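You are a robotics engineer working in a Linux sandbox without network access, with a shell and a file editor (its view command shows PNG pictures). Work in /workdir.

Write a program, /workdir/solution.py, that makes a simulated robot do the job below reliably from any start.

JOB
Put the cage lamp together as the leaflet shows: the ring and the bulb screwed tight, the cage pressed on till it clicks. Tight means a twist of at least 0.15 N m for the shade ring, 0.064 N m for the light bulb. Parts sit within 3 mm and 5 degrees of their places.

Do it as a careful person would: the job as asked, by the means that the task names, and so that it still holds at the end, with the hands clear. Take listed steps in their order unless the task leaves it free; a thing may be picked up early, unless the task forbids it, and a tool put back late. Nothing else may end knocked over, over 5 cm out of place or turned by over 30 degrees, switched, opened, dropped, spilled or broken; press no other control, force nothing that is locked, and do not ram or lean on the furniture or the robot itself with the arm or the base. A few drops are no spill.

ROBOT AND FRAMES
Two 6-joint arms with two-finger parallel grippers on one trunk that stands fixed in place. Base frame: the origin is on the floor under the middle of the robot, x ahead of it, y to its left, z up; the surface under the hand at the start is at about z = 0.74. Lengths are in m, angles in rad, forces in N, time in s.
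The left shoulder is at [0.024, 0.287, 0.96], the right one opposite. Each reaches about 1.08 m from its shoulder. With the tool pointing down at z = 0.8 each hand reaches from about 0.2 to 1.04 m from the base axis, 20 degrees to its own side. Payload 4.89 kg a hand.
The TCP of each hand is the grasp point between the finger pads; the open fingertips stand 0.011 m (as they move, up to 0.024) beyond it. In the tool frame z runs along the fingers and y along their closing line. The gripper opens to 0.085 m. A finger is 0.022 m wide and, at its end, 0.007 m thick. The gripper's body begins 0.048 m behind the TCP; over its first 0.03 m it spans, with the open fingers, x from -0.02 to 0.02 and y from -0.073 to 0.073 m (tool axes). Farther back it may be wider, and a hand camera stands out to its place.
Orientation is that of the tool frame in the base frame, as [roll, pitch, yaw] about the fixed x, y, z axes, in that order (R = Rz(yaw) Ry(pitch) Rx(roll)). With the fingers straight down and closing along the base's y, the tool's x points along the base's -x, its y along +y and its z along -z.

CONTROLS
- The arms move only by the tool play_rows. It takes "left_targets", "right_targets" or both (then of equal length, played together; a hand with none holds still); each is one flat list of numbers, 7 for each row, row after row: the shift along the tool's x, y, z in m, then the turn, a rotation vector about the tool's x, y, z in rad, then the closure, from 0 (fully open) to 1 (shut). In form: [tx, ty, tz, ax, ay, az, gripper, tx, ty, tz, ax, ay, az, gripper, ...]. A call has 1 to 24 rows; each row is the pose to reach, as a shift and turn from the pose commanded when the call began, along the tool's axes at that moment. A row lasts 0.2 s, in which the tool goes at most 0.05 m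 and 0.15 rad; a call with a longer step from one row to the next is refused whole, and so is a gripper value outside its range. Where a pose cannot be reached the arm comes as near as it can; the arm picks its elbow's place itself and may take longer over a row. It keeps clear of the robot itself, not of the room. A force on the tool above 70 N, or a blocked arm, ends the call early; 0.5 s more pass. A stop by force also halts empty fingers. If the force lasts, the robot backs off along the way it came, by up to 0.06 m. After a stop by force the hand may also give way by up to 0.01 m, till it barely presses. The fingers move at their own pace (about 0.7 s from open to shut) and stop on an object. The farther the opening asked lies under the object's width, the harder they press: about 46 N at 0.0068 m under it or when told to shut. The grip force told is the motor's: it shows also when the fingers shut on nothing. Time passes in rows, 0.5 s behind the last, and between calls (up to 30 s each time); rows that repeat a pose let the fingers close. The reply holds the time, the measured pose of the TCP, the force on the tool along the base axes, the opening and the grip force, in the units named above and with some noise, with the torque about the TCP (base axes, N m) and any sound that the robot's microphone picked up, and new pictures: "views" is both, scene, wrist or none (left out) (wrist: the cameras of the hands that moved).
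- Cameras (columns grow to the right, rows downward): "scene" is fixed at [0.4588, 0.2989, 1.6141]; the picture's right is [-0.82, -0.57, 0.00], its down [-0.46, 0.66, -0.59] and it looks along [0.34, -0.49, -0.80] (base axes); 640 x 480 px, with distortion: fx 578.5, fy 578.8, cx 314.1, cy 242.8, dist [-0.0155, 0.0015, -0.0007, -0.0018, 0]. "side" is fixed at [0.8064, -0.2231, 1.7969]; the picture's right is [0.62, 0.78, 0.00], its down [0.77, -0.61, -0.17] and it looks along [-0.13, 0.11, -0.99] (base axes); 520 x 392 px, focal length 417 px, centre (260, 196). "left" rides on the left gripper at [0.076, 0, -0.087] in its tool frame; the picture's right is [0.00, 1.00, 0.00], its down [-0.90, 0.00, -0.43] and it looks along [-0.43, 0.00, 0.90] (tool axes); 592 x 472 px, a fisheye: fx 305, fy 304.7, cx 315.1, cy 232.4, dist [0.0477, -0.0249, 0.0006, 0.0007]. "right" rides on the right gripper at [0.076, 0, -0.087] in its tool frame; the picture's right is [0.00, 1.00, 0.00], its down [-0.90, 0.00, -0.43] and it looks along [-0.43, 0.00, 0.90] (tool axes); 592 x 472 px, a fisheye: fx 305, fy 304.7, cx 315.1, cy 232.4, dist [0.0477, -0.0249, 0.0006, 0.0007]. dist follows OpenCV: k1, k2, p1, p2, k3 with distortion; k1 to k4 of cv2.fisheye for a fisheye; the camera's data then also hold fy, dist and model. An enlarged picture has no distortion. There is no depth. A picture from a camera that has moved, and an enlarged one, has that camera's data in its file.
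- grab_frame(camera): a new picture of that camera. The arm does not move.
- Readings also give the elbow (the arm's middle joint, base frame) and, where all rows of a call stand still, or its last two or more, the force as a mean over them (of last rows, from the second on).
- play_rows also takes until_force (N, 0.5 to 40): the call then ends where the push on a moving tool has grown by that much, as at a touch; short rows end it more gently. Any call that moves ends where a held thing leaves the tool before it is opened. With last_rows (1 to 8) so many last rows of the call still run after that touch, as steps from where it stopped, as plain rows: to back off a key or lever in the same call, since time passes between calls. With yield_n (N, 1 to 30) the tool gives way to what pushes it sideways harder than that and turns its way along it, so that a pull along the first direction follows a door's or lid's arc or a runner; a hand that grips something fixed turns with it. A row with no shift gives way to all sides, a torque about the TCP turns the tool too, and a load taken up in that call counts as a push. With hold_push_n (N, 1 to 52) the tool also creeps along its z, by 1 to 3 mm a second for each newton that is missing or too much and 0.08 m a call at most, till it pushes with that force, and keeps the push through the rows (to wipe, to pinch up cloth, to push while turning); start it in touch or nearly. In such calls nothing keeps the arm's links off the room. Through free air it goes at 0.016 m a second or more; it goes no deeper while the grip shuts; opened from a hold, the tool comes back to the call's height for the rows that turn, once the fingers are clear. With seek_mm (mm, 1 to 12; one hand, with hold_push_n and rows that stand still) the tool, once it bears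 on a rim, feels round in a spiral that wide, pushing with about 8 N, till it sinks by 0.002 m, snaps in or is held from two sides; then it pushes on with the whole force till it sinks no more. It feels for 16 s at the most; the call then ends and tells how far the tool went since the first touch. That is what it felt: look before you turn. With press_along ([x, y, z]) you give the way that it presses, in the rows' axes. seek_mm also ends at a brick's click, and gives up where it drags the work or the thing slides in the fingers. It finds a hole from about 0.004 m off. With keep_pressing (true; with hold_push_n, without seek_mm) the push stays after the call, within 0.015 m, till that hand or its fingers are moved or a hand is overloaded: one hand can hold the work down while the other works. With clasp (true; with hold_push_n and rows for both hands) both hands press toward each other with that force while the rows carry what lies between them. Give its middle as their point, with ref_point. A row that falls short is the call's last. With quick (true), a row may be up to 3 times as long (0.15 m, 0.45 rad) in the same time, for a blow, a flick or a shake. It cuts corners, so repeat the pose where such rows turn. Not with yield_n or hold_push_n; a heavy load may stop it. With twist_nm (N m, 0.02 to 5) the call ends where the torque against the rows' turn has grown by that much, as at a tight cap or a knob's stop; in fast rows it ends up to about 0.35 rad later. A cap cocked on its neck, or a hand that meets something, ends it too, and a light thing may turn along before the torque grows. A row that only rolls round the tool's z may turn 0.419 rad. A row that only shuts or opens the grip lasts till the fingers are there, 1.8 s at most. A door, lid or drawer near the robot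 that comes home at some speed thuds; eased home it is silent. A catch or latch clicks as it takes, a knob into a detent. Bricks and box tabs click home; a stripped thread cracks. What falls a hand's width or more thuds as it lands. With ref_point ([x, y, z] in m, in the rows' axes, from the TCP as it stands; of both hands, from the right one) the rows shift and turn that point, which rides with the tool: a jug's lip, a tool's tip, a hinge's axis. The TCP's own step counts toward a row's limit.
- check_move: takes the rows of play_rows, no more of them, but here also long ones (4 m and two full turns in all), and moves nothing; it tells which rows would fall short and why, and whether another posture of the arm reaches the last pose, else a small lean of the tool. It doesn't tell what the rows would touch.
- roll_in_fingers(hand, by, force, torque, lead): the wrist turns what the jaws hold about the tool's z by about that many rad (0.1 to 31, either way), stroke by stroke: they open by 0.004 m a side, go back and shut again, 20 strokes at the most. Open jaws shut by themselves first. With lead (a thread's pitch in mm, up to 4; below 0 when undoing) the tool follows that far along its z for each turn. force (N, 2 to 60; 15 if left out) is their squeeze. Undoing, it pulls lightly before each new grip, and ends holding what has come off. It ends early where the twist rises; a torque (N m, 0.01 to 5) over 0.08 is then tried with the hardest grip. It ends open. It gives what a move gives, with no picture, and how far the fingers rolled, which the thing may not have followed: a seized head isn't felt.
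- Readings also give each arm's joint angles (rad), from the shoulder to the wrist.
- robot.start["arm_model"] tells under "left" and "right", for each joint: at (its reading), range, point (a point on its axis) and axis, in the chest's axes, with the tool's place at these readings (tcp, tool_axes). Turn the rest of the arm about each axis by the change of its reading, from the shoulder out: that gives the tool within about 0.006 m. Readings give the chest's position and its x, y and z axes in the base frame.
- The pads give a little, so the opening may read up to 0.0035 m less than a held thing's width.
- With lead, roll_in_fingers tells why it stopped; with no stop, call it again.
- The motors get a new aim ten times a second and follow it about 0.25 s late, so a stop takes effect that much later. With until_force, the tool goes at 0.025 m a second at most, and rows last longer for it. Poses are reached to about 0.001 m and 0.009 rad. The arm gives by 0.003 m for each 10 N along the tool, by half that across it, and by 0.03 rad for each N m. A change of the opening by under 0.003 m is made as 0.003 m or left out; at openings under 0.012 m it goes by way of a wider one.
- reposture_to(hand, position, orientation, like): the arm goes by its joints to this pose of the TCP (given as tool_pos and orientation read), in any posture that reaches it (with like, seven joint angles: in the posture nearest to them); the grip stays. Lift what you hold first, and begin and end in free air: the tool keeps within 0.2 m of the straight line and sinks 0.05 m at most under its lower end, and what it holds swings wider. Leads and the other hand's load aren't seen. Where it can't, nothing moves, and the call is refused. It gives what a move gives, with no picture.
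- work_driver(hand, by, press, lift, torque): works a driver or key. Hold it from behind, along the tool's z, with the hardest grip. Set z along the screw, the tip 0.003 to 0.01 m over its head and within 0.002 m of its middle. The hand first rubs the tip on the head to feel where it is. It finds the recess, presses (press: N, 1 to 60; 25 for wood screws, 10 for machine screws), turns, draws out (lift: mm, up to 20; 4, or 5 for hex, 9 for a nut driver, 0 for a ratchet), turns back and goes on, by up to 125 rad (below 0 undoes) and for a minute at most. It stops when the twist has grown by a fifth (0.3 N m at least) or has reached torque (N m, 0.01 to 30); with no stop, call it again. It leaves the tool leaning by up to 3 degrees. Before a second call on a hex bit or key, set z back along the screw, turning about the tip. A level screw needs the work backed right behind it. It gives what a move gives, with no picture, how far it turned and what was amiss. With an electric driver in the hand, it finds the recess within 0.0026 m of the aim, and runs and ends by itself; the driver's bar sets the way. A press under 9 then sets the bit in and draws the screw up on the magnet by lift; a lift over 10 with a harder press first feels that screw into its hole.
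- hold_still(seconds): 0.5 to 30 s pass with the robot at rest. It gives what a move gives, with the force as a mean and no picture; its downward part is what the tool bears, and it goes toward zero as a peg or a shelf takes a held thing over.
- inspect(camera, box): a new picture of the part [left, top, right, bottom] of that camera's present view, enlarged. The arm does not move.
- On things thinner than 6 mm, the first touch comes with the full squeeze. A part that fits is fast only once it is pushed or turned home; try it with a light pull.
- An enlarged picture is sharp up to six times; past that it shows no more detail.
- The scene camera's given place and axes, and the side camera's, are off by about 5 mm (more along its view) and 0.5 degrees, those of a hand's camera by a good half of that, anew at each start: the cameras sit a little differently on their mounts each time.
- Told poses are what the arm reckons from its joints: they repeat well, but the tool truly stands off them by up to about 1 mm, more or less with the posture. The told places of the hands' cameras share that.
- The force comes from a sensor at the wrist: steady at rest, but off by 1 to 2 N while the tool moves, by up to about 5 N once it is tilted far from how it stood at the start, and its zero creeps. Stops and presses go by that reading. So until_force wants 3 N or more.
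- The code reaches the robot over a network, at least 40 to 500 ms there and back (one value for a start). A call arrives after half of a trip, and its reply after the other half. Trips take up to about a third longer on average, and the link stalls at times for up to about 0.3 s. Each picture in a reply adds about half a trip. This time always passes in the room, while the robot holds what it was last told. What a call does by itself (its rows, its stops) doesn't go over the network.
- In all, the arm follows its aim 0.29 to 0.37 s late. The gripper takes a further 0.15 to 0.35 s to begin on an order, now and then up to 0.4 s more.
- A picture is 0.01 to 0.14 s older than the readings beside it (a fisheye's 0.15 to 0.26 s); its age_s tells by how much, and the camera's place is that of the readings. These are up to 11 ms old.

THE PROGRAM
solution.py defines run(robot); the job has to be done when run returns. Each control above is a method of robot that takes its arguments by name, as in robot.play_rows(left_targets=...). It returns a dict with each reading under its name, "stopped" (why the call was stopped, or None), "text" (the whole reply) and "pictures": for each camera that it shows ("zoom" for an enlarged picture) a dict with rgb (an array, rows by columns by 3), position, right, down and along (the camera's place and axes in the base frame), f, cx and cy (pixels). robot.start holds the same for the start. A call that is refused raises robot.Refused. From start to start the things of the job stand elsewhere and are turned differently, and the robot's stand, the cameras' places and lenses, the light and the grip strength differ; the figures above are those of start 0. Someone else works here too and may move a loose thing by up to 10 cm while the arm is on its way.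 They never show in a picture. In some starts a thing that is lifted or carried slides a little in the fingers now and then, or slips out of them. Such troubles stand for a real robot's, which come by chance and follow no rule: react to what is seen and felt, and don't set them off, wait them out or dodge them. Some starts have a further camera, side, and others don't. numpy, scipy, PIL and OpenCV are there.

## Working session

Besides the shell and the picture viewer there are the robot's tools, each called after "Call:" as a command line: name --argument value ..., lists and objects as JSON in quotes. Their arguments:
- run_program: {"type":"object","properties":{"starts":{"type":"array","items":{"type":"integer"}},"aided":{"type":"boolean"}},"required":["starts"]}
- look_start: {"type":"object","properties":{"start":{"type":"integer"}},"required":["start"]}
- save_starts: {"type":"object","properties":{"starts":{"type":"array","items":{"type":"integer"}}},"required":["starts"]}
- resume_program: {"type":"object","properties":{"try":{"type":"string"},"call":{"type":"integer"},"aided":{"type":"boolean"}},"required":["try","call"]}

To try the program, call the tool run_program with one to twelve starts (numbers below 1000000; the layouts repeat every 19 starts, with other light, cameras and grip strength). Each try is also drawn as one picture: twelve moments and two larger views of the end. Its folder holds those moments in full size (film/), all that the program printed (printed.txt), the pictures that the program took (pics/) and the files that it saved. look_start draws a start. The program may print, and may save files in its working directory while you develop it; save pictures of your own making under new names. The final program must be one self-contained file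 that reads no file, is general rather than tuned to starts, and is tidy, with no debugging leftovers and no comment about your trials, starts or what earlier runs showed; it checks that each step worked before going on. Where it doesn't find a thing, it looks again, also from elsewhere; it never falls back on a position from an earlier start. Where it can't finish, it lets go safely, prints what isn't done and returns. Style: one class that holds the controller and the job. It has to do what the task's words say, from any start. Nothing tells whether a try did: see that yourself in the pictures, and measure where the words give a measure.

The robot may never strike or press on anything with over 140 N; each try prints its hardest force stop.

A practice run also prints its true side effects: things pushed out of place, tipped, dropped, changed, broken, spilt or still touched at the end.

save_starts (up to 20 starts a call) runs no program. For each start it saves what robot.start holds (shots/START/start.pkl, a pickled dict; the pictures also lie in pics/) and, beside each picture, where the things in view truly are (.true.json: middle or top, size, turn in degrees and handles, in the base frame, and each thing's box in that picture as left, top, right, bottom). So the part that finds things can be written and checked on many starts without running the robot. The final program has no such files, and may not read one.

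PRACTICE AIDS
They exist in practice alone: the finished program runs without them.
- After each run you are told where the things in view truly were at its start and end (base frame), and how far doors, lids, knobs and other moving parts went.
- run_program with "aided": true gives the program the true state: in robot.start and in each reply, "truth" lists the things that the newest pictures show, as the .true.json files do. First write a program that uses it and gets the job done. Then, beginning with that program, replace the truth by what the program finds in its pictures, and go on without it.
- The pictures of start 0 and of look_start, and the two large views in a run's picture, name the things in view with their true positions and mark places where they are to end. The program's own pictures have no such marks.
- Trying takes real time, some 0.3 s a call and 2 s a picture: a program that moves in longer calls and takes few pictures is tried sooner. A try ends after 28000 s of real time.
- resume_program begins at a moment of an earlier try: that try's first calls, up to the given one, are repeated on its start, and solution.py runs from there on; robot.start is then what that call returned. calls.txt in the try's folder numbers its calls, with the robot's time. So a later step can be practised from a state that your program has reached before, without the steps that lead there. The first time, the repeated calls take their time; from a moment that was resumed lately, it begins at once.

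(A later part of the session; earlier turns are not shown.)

```bash
cd /workdir && sed -n 1,520p dev/lamp.py
```

```text
"""Assembles the cage lamp: base, sleeve, shade, ring, bulb and cage, in the leaflet's order."""
import cv2
import numpy as np
from scipy.ndimage import gaussian_filter1d
from scipy.optimize import least_squares
from scipy.spatial.transform import Rotation, Slerp
from scipy.special import expit

UP = np.array([0.0, 0.0, 1.0])
HANDS = ("left", "right")
FULL_OPENING = 0.085
SHARES = np.linspace(0, 1, 25)
DOZEN = np.arange(12) * np.pi / 6
GRID_STEP = 0.004
GRID = np.stack(np.meshgrid(np.arange(0.55, 1.15, GRID_STEP), np.arange(-0.7, 0.7, GRID_STEP), 0.0,
                            indexing="ij"), -1)[:, :, 0]
CAMERA_PLACE = np.array([0.076, 0.0, -0.087])

# Outlines (radius, height) of the round things, anticlockwise from the foot, in m.
PROFILES = {
    "base": [[(0, 0), (0.0647, 0), (0.0647, 0.014), (0.05, 0.024), (0.0194, 0.024), (0.0194, 0.0805), (0.0179, 0.082),
              (0.0147, 0.082), (0.0137, 0.081), (0.0137, 0.058), (0, 0.058)]],
    "sleeve": [[(0.0206, 0), (0.0245, 0), (0.0245, 0.03), (0.0206, 0.03)]],
    "shade": [[(0.0205, 0), (0.035, 0), (0.078, 0.02), (0.078, 0.037), (0.0745, 0.037), (0.0745, 0.022),
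               (0.035, 0.003), (0.0205, 0.003)]],
    "ring": [[(0.0199, 0), (0.0268, 0), (0.0268, 0.018), (0.0199, 0.018)]],
    "holder": [[(0.014, 0), (0.021, 0), (0.021, 0.018), (0.014, 0.018)]],
    "bulb": [[(0, 0), (0.005, 0), (0.0125, 0.0045), (0.0125, 0.0245), (0.013, 0.025), (0.0152, 0.035), (0.0222, 0.047),
              (0.0232, 0.052), (0.0232, 0.062), (0.0222, 0.067), (0.0195, 0.0715), (0.012, 0.0783), (0, 0.08)]],
    "cage": [[(0.028, 0), (0.0326, 0), (0.0326, 0.0093), (0.028, 0.0093)],
             [(0, 0.087), (0.0115, 0.087), (0.0115, 0.093), (0.009, 0.093), (0.009, 0.107), (0.007, 0.109),
              (0, 0.109)]],
}
HULLS = dict(PROFILES, cage=[[(0, 0), (0.0326, 0), (0.032, 0.065), (0.0245, 0.083), (0.009, 0.094), (0.009, 0.109),
                              (0, 0.109)]])
CAGE_WIRE = [(0.0305, 0.009), (0.0305, 0.065), (0.023, 0.082), (0.0115, 0.0885)]
CAGE_HOOP = (0.0305, 0.049)
WIRE_RADIUS = 0.0014
# Circles (radius, height) that show as sharp edges.
RIMS = {
    "base": [(0.0194, 0.0805), (0.0147, 0.082), (0.0194, 0.024), (0.0647, 0.0), (0.0647, 0.014)],
    "sleeve": PROFILES["sleeve"][0],
    "shade": [(0.0205, 0.003), (0.078, 0.037), (0.0745, 0.037), (0.078, 0.02)],
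    "ring": PROFILES["ring"][0],
    "holder": PROFILES["holder"][0],
    "bulb": [(0.013, 0.025)],
    "cage": PROFILES["cage"][0] + [(0.009, 0.093), (0.0077, 0.108)],
}
MIDDLE = {"base": 0.082, "sleeve": 0.03, "shade": 0.003, "ring": 0.018, "holder": 0.018, "bulb": 0.057, "cage": 0.05}
# How a thing shows from above: the height of a key point on its axis, and level circles round that point
# (colour, radius, rise, weight) where a colour is expected or, with a negative weight, is not.
MARKS = {
    "base": (0.02, [("black", 0.055, 0, 0.6), ("black", 0.075, -0.02, -0.6), ("white", 0.0165, 0.062, 0.4)]),
    "sleeve": (0.03, [("brass", 0.0225, 0, 1), ("brass", 0.012, 0, -0.5), ("brass", 0.031, 0, -0.5)]),
    "shade": (0.037, [("green", 0.069, 0, 0.6), ("green", 0.035, -0.033, 0.4), ("green", 0.087, 0, -0.6),
                      ("green", 0.013, -0.034, -0.3)]),
    "ring": (0.018, [("white", 0.0233, 0, 1), ("white", 0.009, 0, -0.7), ("white", 0.033, 0, -0.5)]),
    "holder": (0.018, [("wood", 0.0175, 0, 1), ("wood", 0.007, 0, -0.5), ("wood", 0.028, 0, -0.5)]),
    "bulb": (0.057, [("white", 0.006, 0, 0.5), ("white", 0.018, 0, 0.5), ("white", 0.03, 0, -0.7)]),
    "cage": (0.101, [("brass", 0.004, 0, 1), ("brass", 0.017, 0, -1)]),
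}
# The ways a thing comes to rest: its tilt, and how high its key point then lies over the table.
RESTS = {
    "base": [(0, 0.02)], "sleeve": [(0, 0.034)], "shade": [(0, 0.041)], "ring": [(0, 0.022)], "holder": [(0, 0.024)],
    "bulb": [(1.36, 0.026), (0, 0.063)],
    "cage": [(1.5, 0.04), (1.76, 0.027), (2.02, 0.015), (0, 0.105)],
}
# How a part shows from any side: its colour, the height of a key point on its axis, and the radii round that point
# at which the colour is expected and is not.
BLOBS = {"sleeve": ("brass", 0.015, 0.019, 0.034), "shade": ("green", 0.02, 0.045, 0.088),
         "ring": ("white", 0.009, 0.021, 0.034), "bulb": ("white", 0.057, 0.015, 0.03),
         "cage": ("brass", 0.101, 0.004, 0.017)}
# Parts whose two ends are alike.
TUBES = ("sleeve", "ring")
LEAST_WORTH = {"base": 0.45, "sleeve": 0.45, "shade": 0.5, "ring": 0.5, "holder": 0.5, "bulb": 1.0, "cage": 1.2}
LEAST_STRAY_WORTH = 0.8
LEAST_SCORE = {"base": 0.35, "sleeve": 0.35, "shade": 0.4, "ring": 0.35, "holder": 0.4, "bulb": 0.35, "cage": 0.32}
LEAFLET_WIDTH = 0.42
SOCKET_TOP = 0.082
CAGE_TOP = 0.109
FOOT_RING = 0.0093
BOARD = 0.006
CELL = 0.00025

# Heights over the base's foot: where a part meets the lamp, where it rests when let go, and where it belongs.
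ENTRY = {"sleeve": 0.082, "shade": 0.082, "ring": 0.082, "bulb": 0.082, "cage": 0.075}
LOOSE = {"sleeve": 0.024, "shade": 0.054, "ring": 0.066, "bulb": 0.069, "cage": 0.0585}
SEAT = {"base": 0.0, "sleeve": 0.024, "shade": 0.054, "ring": 0.057, "bulb": 0.058, "cage": 0.057}
# Heights at which a held part is lined up with the lamp.
HOVER = {"sleeve": [0.115], "shade": [0.09], "ring": [0.115], "bulb": [0.1], "cage": [0.15, 0.088]}
# The twist to screw to, in N m, with a margin over what counts as tight.
TWIST = {"ring": 0.32, "bulb": 0.17}
# Ways to hold a part: the point (radius, height) between the pads, the width there, the tool's leans from the
# part's axis, how far the TCP may stay behind the point, and a cost. Grips with a cost only serve to lay a part
# out anew. The cage's last grip pinches its foot ring between two wires, and closes along its axis.
GRIPS = {
    "base": [((0, 0.075), 0.0388, [0, 0.25], [0], 0)],
    "sleeve": [((0, 0.026), 0.049, [0], [0, 0.004, 0.008], 0),
               ((0, 0.015), 0.049, [0.3, 0.55, 0.7, 0.8, 2.34, 2.44], [0.011, 0.014], 0.5),
               ((0.0225, 0.036), 0.0039, [0, 0.3, 0.6], [0, 0.004], 1),
               ((0, 0.015), 0.049, np.arange(1.0, 2.2, 0.19), [0.005, 0.011], 3)],
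    "shade": [((0.0763, 0.049), 0.0036, [0], [0, 0.003], 0)],
    "ring": [((0, 0.025), 0.0536, [0], [0, 0.003, 0.006], 0),
             ((0, 0.009), 0.0536, [0.3, 0.55, 0.7, 0.8, 2.34, 2.44], [0.013], 0.5),
             ((0.0233, 0.03), 0.0069, [0, 0.3, 0.6], [0, 0.004], 1),
             ((0, 0.009), 0.0536, np.arange(1.0, 2.2, 0.19), [0.005, 0.011], 3)],
    "bulb": [((0, 0.057), 0.046, np.arange(0, 2.1, 0.15), [0, 0.004, 0.008, 0.012], 0),
             ((0, 0.012), 0.026, np.arange(1.2, 2.0, 0.15), [0.01, 0.014, 0.018], 1)],
    "cage": [((0, 0.052), 0.0638, np.arange(0, 0.7, 0.15), [0.014], 0),
             ((0, 0.052), 0.0638, np.arange(0.75, 2.5, 0.12), [0, 0.005], 0),
             ((0, 0.008), 0.0652, np.arange(1.2, 2.5, 0.15), [0, 0.005], 1),
             ((0, 0.107), 0.018, np.arange(1.45, 1.9, 0.15), [0.005, 0.012], 2),
             ((0, 0.0046), FOOT_RING, [np.pi / 2], [0.0446], 4)],
}
# Turns about a thing's own axes from which a fit starts as well.
TILTS = np.array([(1, 0, 0), (-1, 0, 0), (0, 1, 0), (0, -1, 0)])
STARTS = {"cage": [(0, 0, -0.35), (0, 0, 0.35)], "ring": 0.2 * TILTS, "bulb": 0.25 * TILTS}
LYING = {"sleeve": np.pi / 2, "ring": np.pi / 2, "bulb": 1.36, "cage": 1.78}
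# The ball that a close view shows: its middle's height on the axis, and its radius.
VIEW = {"base": (0.04, 0.085), "sleeve": (0.015, 0.045), "shade": (0.02, 0.095), "ring": (0.009, 0.045),
        "bulb": (0.042, 0.06), "cage": (0.052, 0.075)}
# Poses of the left hand for looking over the table (x, y, z, lean, yaw); the right hand's are their mirror images.
SURVEY_VIEWS = [(0.76, 0.27, 1.13, 0.15, 0), (0.86, 0.36, 1.03, 0.2, 0), (0.8, 0.15, 1.03, 0.2, 0.8),
                (0.66, 0.35, 1.05, 0, -0.8)]
# Views of the socket for calibration: the tool's yaw, its distance, its lean and the way that it leans.
CALIBRATION_VIEWS = [(-2, 0.04, 0, 0), (-1.2, 0.13, 0, 0), (0, 0.04, 0, 0), (2, 0.04, 0, 0), (1.2, 0.13, 0, 0),
                     (0.6, 0.06, 0.6, 0.9), (-0.6, 0.06, 0.6, -0.9)]
MOST_LEAN = 1.0
FARTHEST_MOVE = 0.15
HAND_OVER = np.array([0.52, 0.0, 1.05])
STAND_OFF = 0.08
TRIES = 7


def unit(v):
    v = np.asarray(v, float)
    return v / (np.linalg.norm(v, axis=-1, keepdims=True) + 1e-12)


def turn(vector):
    return Rotation.from_rotvec(vector).as_matrix()


def turn_between(a, b):
    """The shortest rotation that takes the direction a to b."""
    cross = np.cross(a, b)
    return turn(unit(cross) * np.arctan2(np.linalg.norm(cross), np.dot(a, b)))


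def angle_between(a, b):
    return float(np.arccos(np.clip(np.dot(unit(a), unit(b)), -1, 1)))


def heading(angle):
    return np.array([np.cos(angle), np.sin(angle), 0.0])


def axes(z, x_hint):
    """Axes with this z, and x as near to the hint as it can be."""
    z = unit(z)
    y = unit(np.cross(z, x_hint))
    return np.stack([np.cross(y, z), y, z], -1)


def pointing_down(yaw=0.0):
    """Tool axes with the fingers down; at yaw 0 the camera is on the robot's side."""
    return axes(-UP, -heading(yaw))


def project(picture, points):
    """Pixels of points in the base frame."""
    q = (points - picture["position"]) @ picture["axes"]
    if picture.get("model") == "fisheye":
        r = np.hypot(q[..., 0], q[..., 1]) + 1e-12
        t = np.arctan2(r, q[..., 2])
        scale = t * np.polyval([*picture["dist"][::-1], 1.0], t * t) / r
    else:
        scale = 1 / np.maximum(q[..., 2], 1e-3)
    return np.stack([picture["f"] * q[..., 0] * scale + picture["cx"],
                     picture.get("fy", picture["f"]) * q[..., 1] * scale + picture["cy"]], -1)


def sample(image, pixels):
    """Image values at an array of pixel places."""
    count = pixels.size // 2
    flat = np.zeros((count // 1024 + 1, 1024, 2), np.float32)
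    flat.reshape(-1, 2)[:count] = pixels.reshape(-1, 2)
    values = cv2.remap(image, flat, None, cv2.INTER_LINEAR, borderMode=cv2.BORDER_REPLICATE)
    return values.reshape(-1, *image.shape[2:])[:count].reshape(pixels.shape[:-1] + image.shape[2:])


def distance_field(outlines):
    """Signed distance to the outlines over (height, radius), from 0.03 m below the foot."""
    inside = np.zeros((720, 480), np.uint8)
    for outline in outlines:
        cv2.fillPoly(inside, [np.round((np.array(outline) + [0, 0.03]) / CELL).astype(np.int32)], 1)
    return CELL * (cv2.distanceTransform(1 - inside, cv2.DIST_L2, 5) - cv2.distanceTransform(inside, cv2.DIST_L2, 5))


def circle(radius, height, angles):
    angles = np.asarray(angles)
    return np.stack(np.broadcast_arrays(radius * np.cos(angles), radius * np.sin(angles), height), -1)


def along(corners, spacing):
    """Evenly spread points on a broken line, and its direction at each."""
    corners = np.array(corners, float)
    lengths = np.r_[0, np.cumsum(np.linalg.norm(np.diff(corners, axis=0), axis=1))]
    marks = np.arange(spacing / 2, lengths[-1], spacing)
    leg = np.searchsorted(lengths, marks) - 1
    ways = unit(np.diff(corners, axis=0))[leg]
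    return corners[leg] + ways * (marks - lengths[leg])[:, None], ways


def cage_wires():
    """Points on the middle lines of the cage's wires, and the wires' directions."""
    lines = [[circle(r, h, k * np.pi / 3) for r, h in CAGE_WIRE] for k in range(6)]
    lines.append(circle(*CAGE_HOOP, np.arange(13) * np.pi / 6))
    points, ways = zip(*[along(line, 0.005) for line in lines])
    return np.vstack(points), np.vstack(ways)


def fingertip(opening):
    """How far the fingertips stand beyond the TCP."""
    return np.sqrt(0.0571 ** 2 - (opening / 2 - 0.005) ** 2) - 0.0329


def finger_sides(opening, z):
    """Inner and outer distance of a finger from the tool's axis at the heights z."""
    tip, half = fingertip(opening), opening / 2
    inner = np.interp(z, [-0.049, -0.048, tip - 0.04, tip], [0.0, 0.012, half, half])
    outer = np.interp(z, [-0.075, -0.048, tip - 0.035, tip], [0.073, half + 0.032, half + 0.016, half + 0.007])
    return inner, outer


def hand_balls(opening):
    """Balls (x, y, z, radius) in the tool frame that cover the fingers, the gripper, its camera and the wrist."""
    tip = fingertip(opening)
    heights = np.r_[tip - np.array([0.002, 0.013, 0.025, 0.037]), -0.035, -0.05, -0.065]
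    widths = np.interp(heights, [tip - 0.04, tip - 0.03], [0.018, 0.009])
    balls = [(x, side * y, z, 0.002) for z, half, inner, outer in zip(heights, widths, *finger_sides(opening, heights))
             for x in (-half, 0, half) for y in (inner + 0.002, outer - 0.002) for side in (-1, 1)]
    return np.array(balls + [(0.081, 0, -0.097, 0.026), (0.05, 0, -0.11, 0.015), (-0.045, 0, -0.095, 0.02),
                             (-0.045, 0, -0.12, 0.02), (0, 0, -0.105, 0.042), (0, 0, -0.145, 0.043),
                             (0, 0, -0.19, 0.045), (0, 0, -0.242, 0.06)])


def part_balls(name, pose):
    """Small balls spread over a part's hull."""
    spots = np.vstack([HULLS[name][0], along(HULLS[name][0], 0.012)[0]])
    points = circle(spots[:, :1], spots[:, 1:], np.arange(16) * np.pi / 8).reshape(-1, 3) @ pose[1].T + pose[0]
    return np.c_[points, np.full(len(points), 0.001)]


def compose(outer, inner):
    return outer[0] + outer[1] @ inner[0], outer[1] @ inner[1]


def inverse(pose):
    return -pose[1].T @ pose[0], pose[1].T


def upright(rotation):
    return turn_between(rotation[:, 2], UP) @ rotation


def flipped(name, pose):
    """A tube's pose, with its other end taken for the foot."""
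    return 2 * middle_of(name, pose) - pose[0], pose[1] @ turn([np.pi, 0, 0])


def middle_of(name, pose):
    return pose[0] + pose[1][:, 2] * VIEW[name][0]


def changed(name, pose, change):
    """A pose shifted, and turned about the thing's middle."""
    middle = pose[0] + pose[1][:, 2] * MIDDLE[name] + change[:3]
    rotation = turn(change[3:]) @ pose[1]
    return middle - rotation[:, 2] * MIDDLE[name], rotation


def starts(name, pose):
    return [pose] + [changed(name, pose, np.r_[0, 0, 0, pose[1] @ vector]) for vector in STARTS.get(name, [])]


class LampAssembler:
    """The controller of both arms and their cameras, and the job."""

    def __init__(self, robot):
        self.robot = robot
        self.reading = robot.start
        self.model = robot.start["arm_model"]
        self.chest = np.array(robot.start["chest position"])
        self.lens = {hand: robot.start["pictures"][hand] for hand in HANDS}
        self.closure = {hand: 0.0 for hand in HANDS}
        self.mount = {hand: np.zeros(6) for hand in HANDS}
        self.solids = {name: distance_field(outlines) for name, outlines in PROFILES.items()}
        self.hulls = {name: distance_field(outlines) for name, outlines in HULLS.items()}
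        self.wires = cage_wires()
        self.table = 0.74
        self.bare = np.zeros(GRID.shape[:2])
        self.leaflet = None
        self.things = {}
        self.doubted = {}
        self.strays = {}
        self.on_lamp = {"base": 0.0}
        self.hand = None
        self.held = None
        self.failed_grips = []
        self.clicked = False

    # ---------------------------------------------------------------- arms

    def call(self, control, **arguments):
        reply = getattr(self.robot, control)(**arguments)
        if "left_tool_pos" in reply:
            self.reading = reply
        self.clicked |= any(sound in str(reply.get("heard")) for sound in ("snap", "click"))
        return reply

    def pose(self, hand):
        return (np.array(self.reading[hand + "_tool_pos"]),
                Rotation.from_euler("xyz", self.reading[hand + "_orientation"]).as_matrix())

    def joints(self, hand):
        return np.array(self.reading[hand + "_joint angles"])

    def shoulder(self, hand):
        return self.chest + self.model[hand]["point"][0]

    def outward(self, hand, place):
        """The level direction from an arm's shoulder to a place."""
        return unit((place - self.shoulder(hand)) * [1, 1, 0])

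    def forward(self, hand, joints):
        """The tool's place and axes at these joint angles, its Jacobian and the joints' places."""
        arm = self.model[hand]
        points, lines = np.array(arm["point"]), np.array(arm["axis"])
        turns = turn(lines * (joints - arm["at"])[:, None])
        rotation, shift = np.eye(3), self.chest
        for k, point in enumerate(points.copy()):
            points[k], lines[k] = rotation @ point + shift, rotation @ lines[k]
            rotation = rotation @ turns[k]
            shift = points[k] - rotation @ point
        place = rotation @ arm["tcp"] + shift
        jacobian = np.hstack([np.cross(lines, place - points), lines]).T
        return place, rotation @ np.array(arm["tool_axes"]).T, jacobian, points

    def solve(self, hand, place, tool, spare=0.0):
        """Joint angles for a pose in the arm's usual posture, or None where it is out of reach."""
        arm = self.model[hand]
        joints = np.array(arm["at"])
        if np.linalg.norm(place - 0.242 * tool[:, 2] - self.shoulder(hand)) > 0.93:
            return None
        for _ in range(30):
            at, now, jacobian, _ = self.forward(hand, joints)
            swing = turn_between(now[:, 2], tool[:, 2])
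            miss = np.r_[place - at, Rotation.from_matrix(swing).as_rotvec()]
            rest = (swing @ now).T @ tool
            joints[6] += np.arctan2(rest[1, 0], rest[0, 0]) * np.sign(jacobian[3:, 6] @ now[:, 2])
            if np.abs(miss).max() < 1e-4:
                break
            change = jacobian.T @ np.linalg.solve(jacobian @ jacobian.T + 1e-5 * np.eye(6), miss)
            joints += change * min(1.0, 0.4 / np.abs(change).max())
        else:
            return None
        joints[6] = (joints[6] + np.pi) % (2 * np.pi) - np.pi
        low, high = np.array(arm["range"]).T
        margin = np.array([0.05, 0.05, -1.0, 0.1, 0.05, 0.05, 0.03]) + spare
        return joints if np.all((joints > low + margin) & (joints < high - margin) | (low == high)) else None

    def play(self, hand, poses, **options):
        """Runs through poses in the base frame, one a row."""
        place, tool = self.pose(hand)
        for first in range(0, len(poses), 24):
            rows = []
            for at, to in poses[first:first + 24]:
                rows += [*(tool.T @ (at - place)), *Rotation.from_matrix(tool.T @ to).as_rotvec(), self.closure[hand]]
            reply = self.call("play_rows", **{hand + "_targets": [float(v) for v in rows]}, **options)
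            if self.held and (reply[hand + "_width"] < self.held["width"] - 0.002
                              or "left the tool" in str(reply["stopped"])):
                self.check_hold()
            if reply["stopped"]:
                break
            place, tool = at, to
        return reply

    def check_hold(self):
        """Lets the fingers settle, and tells whether the part is gone or has slid too far to go on with."""
        name, before = self.held["name"], self.held["width"]
        self.held["width"] = self.call("hold_still", seconds=1.0)[self.hand + "_width"]
        if self.held["width"] < 0.0012:
            self.held, self.strays[name] = None, self.pose(self.hand)[0]
            raise RuntimeError(f"the {name} has slipped from the fingers")
        if self.held["width"] < before - 0.003:
            raise RuntimeError(f"the {name} has slid in the fingers")

    def swing(self, hand, place, tool):
        """Tool axes on the way to a pose; a wide turn goes the way round that the wrist allows."""
        now = self.pose(hand)[1]
        direct = Rotation.from_matrix(now.T @ tool).as_rotvec()
        if np.linalg.norm(direct) < 0.3:
            return now @ turn(SHARES[:, None] * direct)
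        first, last = self.joints(hand), self.solve(hand, place, tool)
        if last is None:
            raise RuntimeError(f"a pose is out of the {hand} hand's reach")
        return np.array([now] + [self.forward(hand, first + s * (last - first))[1] for s in SHARES[1:-1]] + [tool])

    def move(self, hand, place=None, tool=None, step=0.03, settle=2, **options):
        """Goes straight to a pose."""
        start, now = self.pose(hand)
        place = start if place is None else np.asarray(place, float)
        tool = now if tool is None else tool
        way = Rotation.from_matrix(self.swing(hand, place, tool))
        fastest = (way[:-1].inv() * way[1:]).magnitude().max() * (len(SHARES) - 1)
        count = max(1, int(np.ceil(max(np.linalg.norm(place - start) / step, fastest / 0.13))))
        rows = np.arange(1, count + 1) / count
        poses = list(zip(start + rows[:, None] * (place - start), Slerp(SHARES, way)(rows).as_matrix()))
        return self.play(hand, poses + [(place, tool)] * settle, **options)

    def roll(self, hand, angle, pace, **options):
        """Turns the tool about its own axis, by pace in a row."""
        count = int(np.ceil(abs(angle) / pace))
        for first in range(0, count, 20):
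            rows = [[0.0] * 5 + [float(k * angle / count), self.closure[hand]]
                    for k in range(1, min(20, count - first) + 1)]
            reply = self.call("play_rows", **{hand + "_targets": sum(rows + rows[-1:] * 2, [])}, **options)
            if reply["stopped"]:
                break
        return reply

    def shift(self, hand, by, **options):
        return self.move(hand, self.pose(hand)[0] + by, **options)

    def set_opening(self, hand, opening):
        """Opens or shuts the fingers and returns the opening reached."""
        self.closure[hand] = float(np.clip(1 - opening / FULL_OPENING, 0, 1))
        self.call("play_rows", **{hand + "_targets": [0.0] * 6 + [self.closure[hand]]})
        return self.reading[hand + "_width"]

    # ------------------------------------------------------------- cameras

    def mounted(self, picture, mount=None):
        """The picture with its camera's place and axes corrected for how it sits on its mount."""
        mount = self.mount[picture["hand"]] if mount is None else mount
        tool = picture["tool"]
        picture["position"] = picture["told_position"] + tool @ mount[:3]
        picture["axes"] = turn(tool @ mount[3:]) @ picture["told_axes"]
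        return picture

    def picture(self, hand, raw):
        told = np.column_stack([raw["right"], raw["down"], raw["along"]])
        place, tool = self.pose(hand)
        return self.mounted(dict(raw, hand=hand, told_position=np.array(raw["position"]), told_axes=told,
                                 place=place, tool=tool, opening=self.reading[hand + "_width"]))

    def wide_view(self, hand):
        return self.picture(hand, self.call("grab_frame", camera=hand)["pictures"][hand])

    def camera_at(self, hand, place, tool):
        """The hand camera's data with the tool at this pose."""
        lens = self.lens[hand]
        start = Rotation.from_euler("xyz", self.robot.start[hand + "_orientation"]).as_matrix()
        told = np.column_stack([lens["right"], lens["down"], lens["along"]])
        return dict(lens, position=place + tool @ CAMERA_PLACE, axes=tool @ start.T @ told)

    def close_view(self, hand, middle, radius):
        """An enlarged picture of the ball of this radius round a point."""
        camera = self.camera_at(hand, *self.pose(hand))
        height, width = camera["rgb"].shape[:2]
        size = np.array([width, height])
        half = np.clip(camera["f"] * radius / np.linalg.norm(middle - camera["position"]) / height, 0.085, 0.4) * size
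        centre = np.clip(project(camera, middle), half, size - half)
        box = [int(round(v)) for v in np.r_[centre - half, centre + half]]
        return self.picture(hand, self.call("inspect", camera=hand, box=box)["pictures"]["zoom"])

    # ------------------------------------------------------ fitting shapes

    def distance(self, field, pose, points):
        """How far points lie outside a round thing, from its distance field."""
        local = (points - pose[0]) @ pose[1]
        spot = np.stack([np.hypot(local[..., 0], local[..., 1]), local[..., 2] + 0.03], -1)
        within = np.clip(spot, 0, (np.array(field.shape[::-1]) - 1) * CELL)
        cells = np.round(within / CELL).astype(int)
        return field[cells[..., 1], cells[..., 0]] + np.linalg.norm(spot - within, axis=-1)

    def behind_fingers(self, picture, points):
        """Which points the camera's own gripper hides."""
        local = (points - picture["place"]) @ picture["tool"]
        eye = (picture["position"] - picture["place"]) @ picture["tool"]
        hidden = np.zeros(local.shape[:-1], bool)
        for x in np.linspace(-0.0125, 0.0125, 5):
            share = (eye[0] - x) / np.maximum(eye[0] - local[..., 0], 1e-6)
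            y, z = np.abs(eye[1] + share * (local[..., 1] - eye[1])), eye[2] + share * (local[..., 2] - eye[2])
            inner, outer = finger_sides(picture["opening"], z)
            hidden |= ((share < 1) & (z < fingertip(picture["opening"]) + 0.002)
                       & (y > inner - 0.001) & (y < outer + 0.004))
        return hidden

    def outline(self, name, pose, picture, others):
        """Visible edge points of a thing, their normals across the view, and whether each borders black metal."""
        eye = (picture["position"] - pose[0]) @ pose[1]
        points, normals = [], []
        for radius, height in RIMS[name]:
            angles = np.linspace(0, 2 * np.pi, int(min(96, 3000 * radius)), endpoint=False)
            points.append(circle(radius, height, angles))
            normals.append(np.cross(circle(1.0, 0.0, angles + np.pi / 2), eye - points[-1]))
        for profile in PROFILES[name]:
            spots, ways = along(profile, 0.0015 if name == "bulb" else 0.003)
            if name == "bulb":
                ways = unit(cv2.GaussianBlur(ways, (1, 7), 1.2, borderType=cv2.BORDER_REPLICATE))
            keep = ways[:, 1] > 0.05
            angles = np.linspace(0, 2 * np.pi, 73)
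            skin = circle(spots[keep, :1], spots[keep, 1:], angles)
            outward = circle(ways[keep, 1:], -ways[keep, :1], angles)
            grid = np.dstack([skin, outward, ((eye - skin) * outward).sum(2)])
            for first, second in [(grid[:, :-1], grid[:, 1:])] + [(grid[:-1], grid[1:])] * (name == "bulb"):
                grazing = first[..., 6] * second[..., 6] < 0
                first, second = first[grazing], second[grazing]
```

Call:
resume_program --try "031_start1906" --call 484 --aided true

```text
start 1906: the program ran to its end; ended at 1287 s after 89 calls; force stops 0; side effects: none; picture: runs/033_start1906/film.png
truly, at the start (base frame, m): lamp base middle [0.869, -0.153, 0.781], turned 148.0 degrees; brass sleeve middle [0.744, 0.117, 0.761], turned -83.0 degrees; enamel shade middle [0.9, 0.123, 0.764], turned 66.0 degrees; shade ring middle [0.778, -0.427, 0.754], turned 143.0 degrees; light bulb middle [0.875, -0.4, 0.766], turned 60.0 degrees; wire cage middle [0.978, -0.401, 0.778], turned 165.0 degrees; shade board middle [0.833, 0.128, 0.743], turned -83.0 degrees
truly, at the end (base frame, m): lamp base middle [0.729, -0.055, 0.781], turned 147.0 degrees; brass sleeve middle [0.729, -0.055, 0.779], turned -84.0 degrees; enamel shade middle [0.729, -0.056, 0.812], turned 115.0 degrees; shade ring middle [0.729, -0.055, 0.806], turned 149.0 degrees; light bulb middle [0.729, -0.055, 0.838], turned -137.0 degrees; wire cage middle [0.729, -0.055, 0.852], turned -40.0 degrees; bulb board middle [0.845, -0.37, 0.752], turned -87.0 degrees
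True
```

```bash
cd /workdir && cat runs/033_start1906/trace.txt | cut -c1-220 | head -120
```

```text
1098.8 #1  survey
1108.8 #7    recognise shade 0.49 (array([ 0.725, -0.054,  0.795]), 'err [-4.7  1.7  1.3] tilt 0.4/0')
1108.8 #7    recognise holder 0.60 (array([ 0.843, -0.372,  0.746]), '')
1108.8 #7    recognise cage 0.52 (array([ 1.087, -0.429,  0.784]), 'err [-6.6  0.6  2.7] tilt 101.5/103')
1120.0 #9  press_cage
1120.0 #9   put_on cage
1120.0 #9    locate cage
1131.3 #16      recognise cage 0.52 (array([ 1.094, -0.43 ,  0.78 ]), 'err [ 0.5 -0.7 -1.7] tilt 102.6/103')
1131.3 #16      recognise holder 0.00 None
1131.3 #16    pick cage
1131.3 #16      grip cage ('right', 'cost 5.50', 'direct', False, 'w', 0.0652, 0.083, 'z', array([ 0.54, -0.14, -0.83]), 'x', array([-0.18,  0.94, -0.28]), 'lean 1.50') 0.4s
1144.5 #20      refit cage 0.53 d [ 0.2 -0.1 -0. ] 0.1 err [ 0.6 -0.7 -1.7] tilt 102.5/103
1148.5 #22      refit cage 0.57 d [ 0.  -0.2  0.1] 0.0 err [ 0.6 -1.  -1.6] tilt 102.5/103
1159.6 #27      hold 0.064 [-0.8, -0.8, 1.1]
1161.8 #29      refit cage 0.56 d [-0.9  0.  -0.7] 1.0 err [ 0.5 -0.7 -1.9] tilt 102.0/102
1161.8 #29     grip cage ('right', 'cost 1.74', 'direct', True, 'w', 0.0638, 0.082, 'z', array([ 0.6 , -0.39, -0.7 ]), 'x', array([ 0.49, -0.51,  0.71]), 'lean 0.99') 0.3s
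1161.8 #29    put_down
1174.7 #33       stop: ['stopped in row 15 (right hand): the force on the tool changed by as much as was asked; the commanded pose now '] [0.8428, -0.2665, 0.7814] [0.9, 0.5, 0.0] -0.02 0.0636 None
1178.5 #35    locate cage
1187.8 #42      recognise cage 0.57 (array([ 0.847, -0.273,  0.78 ]), 'err [-0.7 -0.5 -2. ] tilt 102.9/103')
1187.8 #42      recognise holder 0.80 (array([ 0.845, -0.372,  0.744]), '')
1187.8 #42    pick cage
1187.8 #42      grip cage ('right', 'cost 1.77', 'direct', True, 'w', 0.0638, 0.082, 'z', array([ 0.62, -0.38, -0.69]), 'x', array([ 0.48, -0.5 ,  0.72]), 'lean 0.99') 0.3s
1204.1 #46      refit cage 0.54 d [ 1.1 -0.5  0.7] 0.1 err [ 0.4 -0.9 -1.3] tilt 102.8/103
1208.1 #48      refit cage 0.54 d [-0.2 -0.2 -0.1] 0.2 err [ 0.1 -1.1 -1.2] tilt 102.7/103
1219.0 #53      hold 0.0645 [-1.5, -1.8, 0.7]
1221.2 #55      refit cage 0.57 d [-0.9 -0.8 -0.3] 0.4 err [-0.1 -0.6 -1.8] tilt 102.6/103
1221.2 #55    insert
1221.2 #55     carry_low
1235.2 #61      refit cage 0.53 d [-8.6 -7.8  2.1] 1.2 err [ 0.6  0.2 -0.3] tilt 1.2/1
1235.2 #62      lamp 0.75 d [ 4.2 -1.5  0.3] err [ 0.5 -0.7  0.3] tilt 0.0/0
1238.5 #64      refit cage 0.49 d [-0.2 -0.5 -0. ] 0.0 err [ 0.9  0.2 -0.9] tilt 0.5/1
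1238.5 #65      lamp 0.74 d [ 0.2 -0.   0. ] err [ 0.7 -0.7  0.3] tilt 0.0/0
1241.6 #67      refit cage 0.49 d [ 0.2 -0.5  0.4] 0.1 err [ 0.7 -0.6 -0.9] tilt 0.0/0
1241.6 #68      lamp 0.74 d [ 0.  -0.3  0.1] err [ 0.7 -1.   0.4] tilt 0.0/0
1248.8 #71      refit cage 0.55 d [-0.   0.4 -0. ] 0.2 err [ 0.4 -0.1 -0. ] tilt 0.2/0
1248.8 #72      lamp 0.64 d [-0.   0.2 -0.8] err [ 0.7 -0.7 -0.4] tilt 0.0/0
1257.3 #75       stop: ['stopped in row 14 (right hand): the force on the tool changed by as much as was asked; the commanded pose now '] [0.7378, -0.0488, 0.8471] [1.1, 0.1, 0.8] 0.08 0.0636 None
1261.5 #77    check_seat cage
1261.5 #78      refit cage 0.61 d [-0.1 -0.2 -0.4] 0.6 err [ 0.9 -0.5 -0.7] tilt 0.6/0
1266.8 #81    lamp 0.57 d [-1.2 -0.1 -0.1] err [-0.6 -0.8 -0.5] tilt 0.0/0
1266.8 #81   check_seat cage
1266.8 #82     refit cage 0.46 d [ 0.6 -0.  -0.2] 0.3 err [-0.2 -1.1 -0.7] tilt 0.3/0
1275.3 #85     stop: ['stopped in row 9 (right hand): the force on the tool changed by as much as was asked; the commanded pose now l'] [0.7291, -0.0557, 0.9315] [0.8, -0.2, -0.2] 0.0 0.0 None
1280.9 #87     stop: ['heard: snap'] [0.7291, -0.0553, 0.9304] [-1.6, -0.9, 23.9] 0.0 0.0 snap
```

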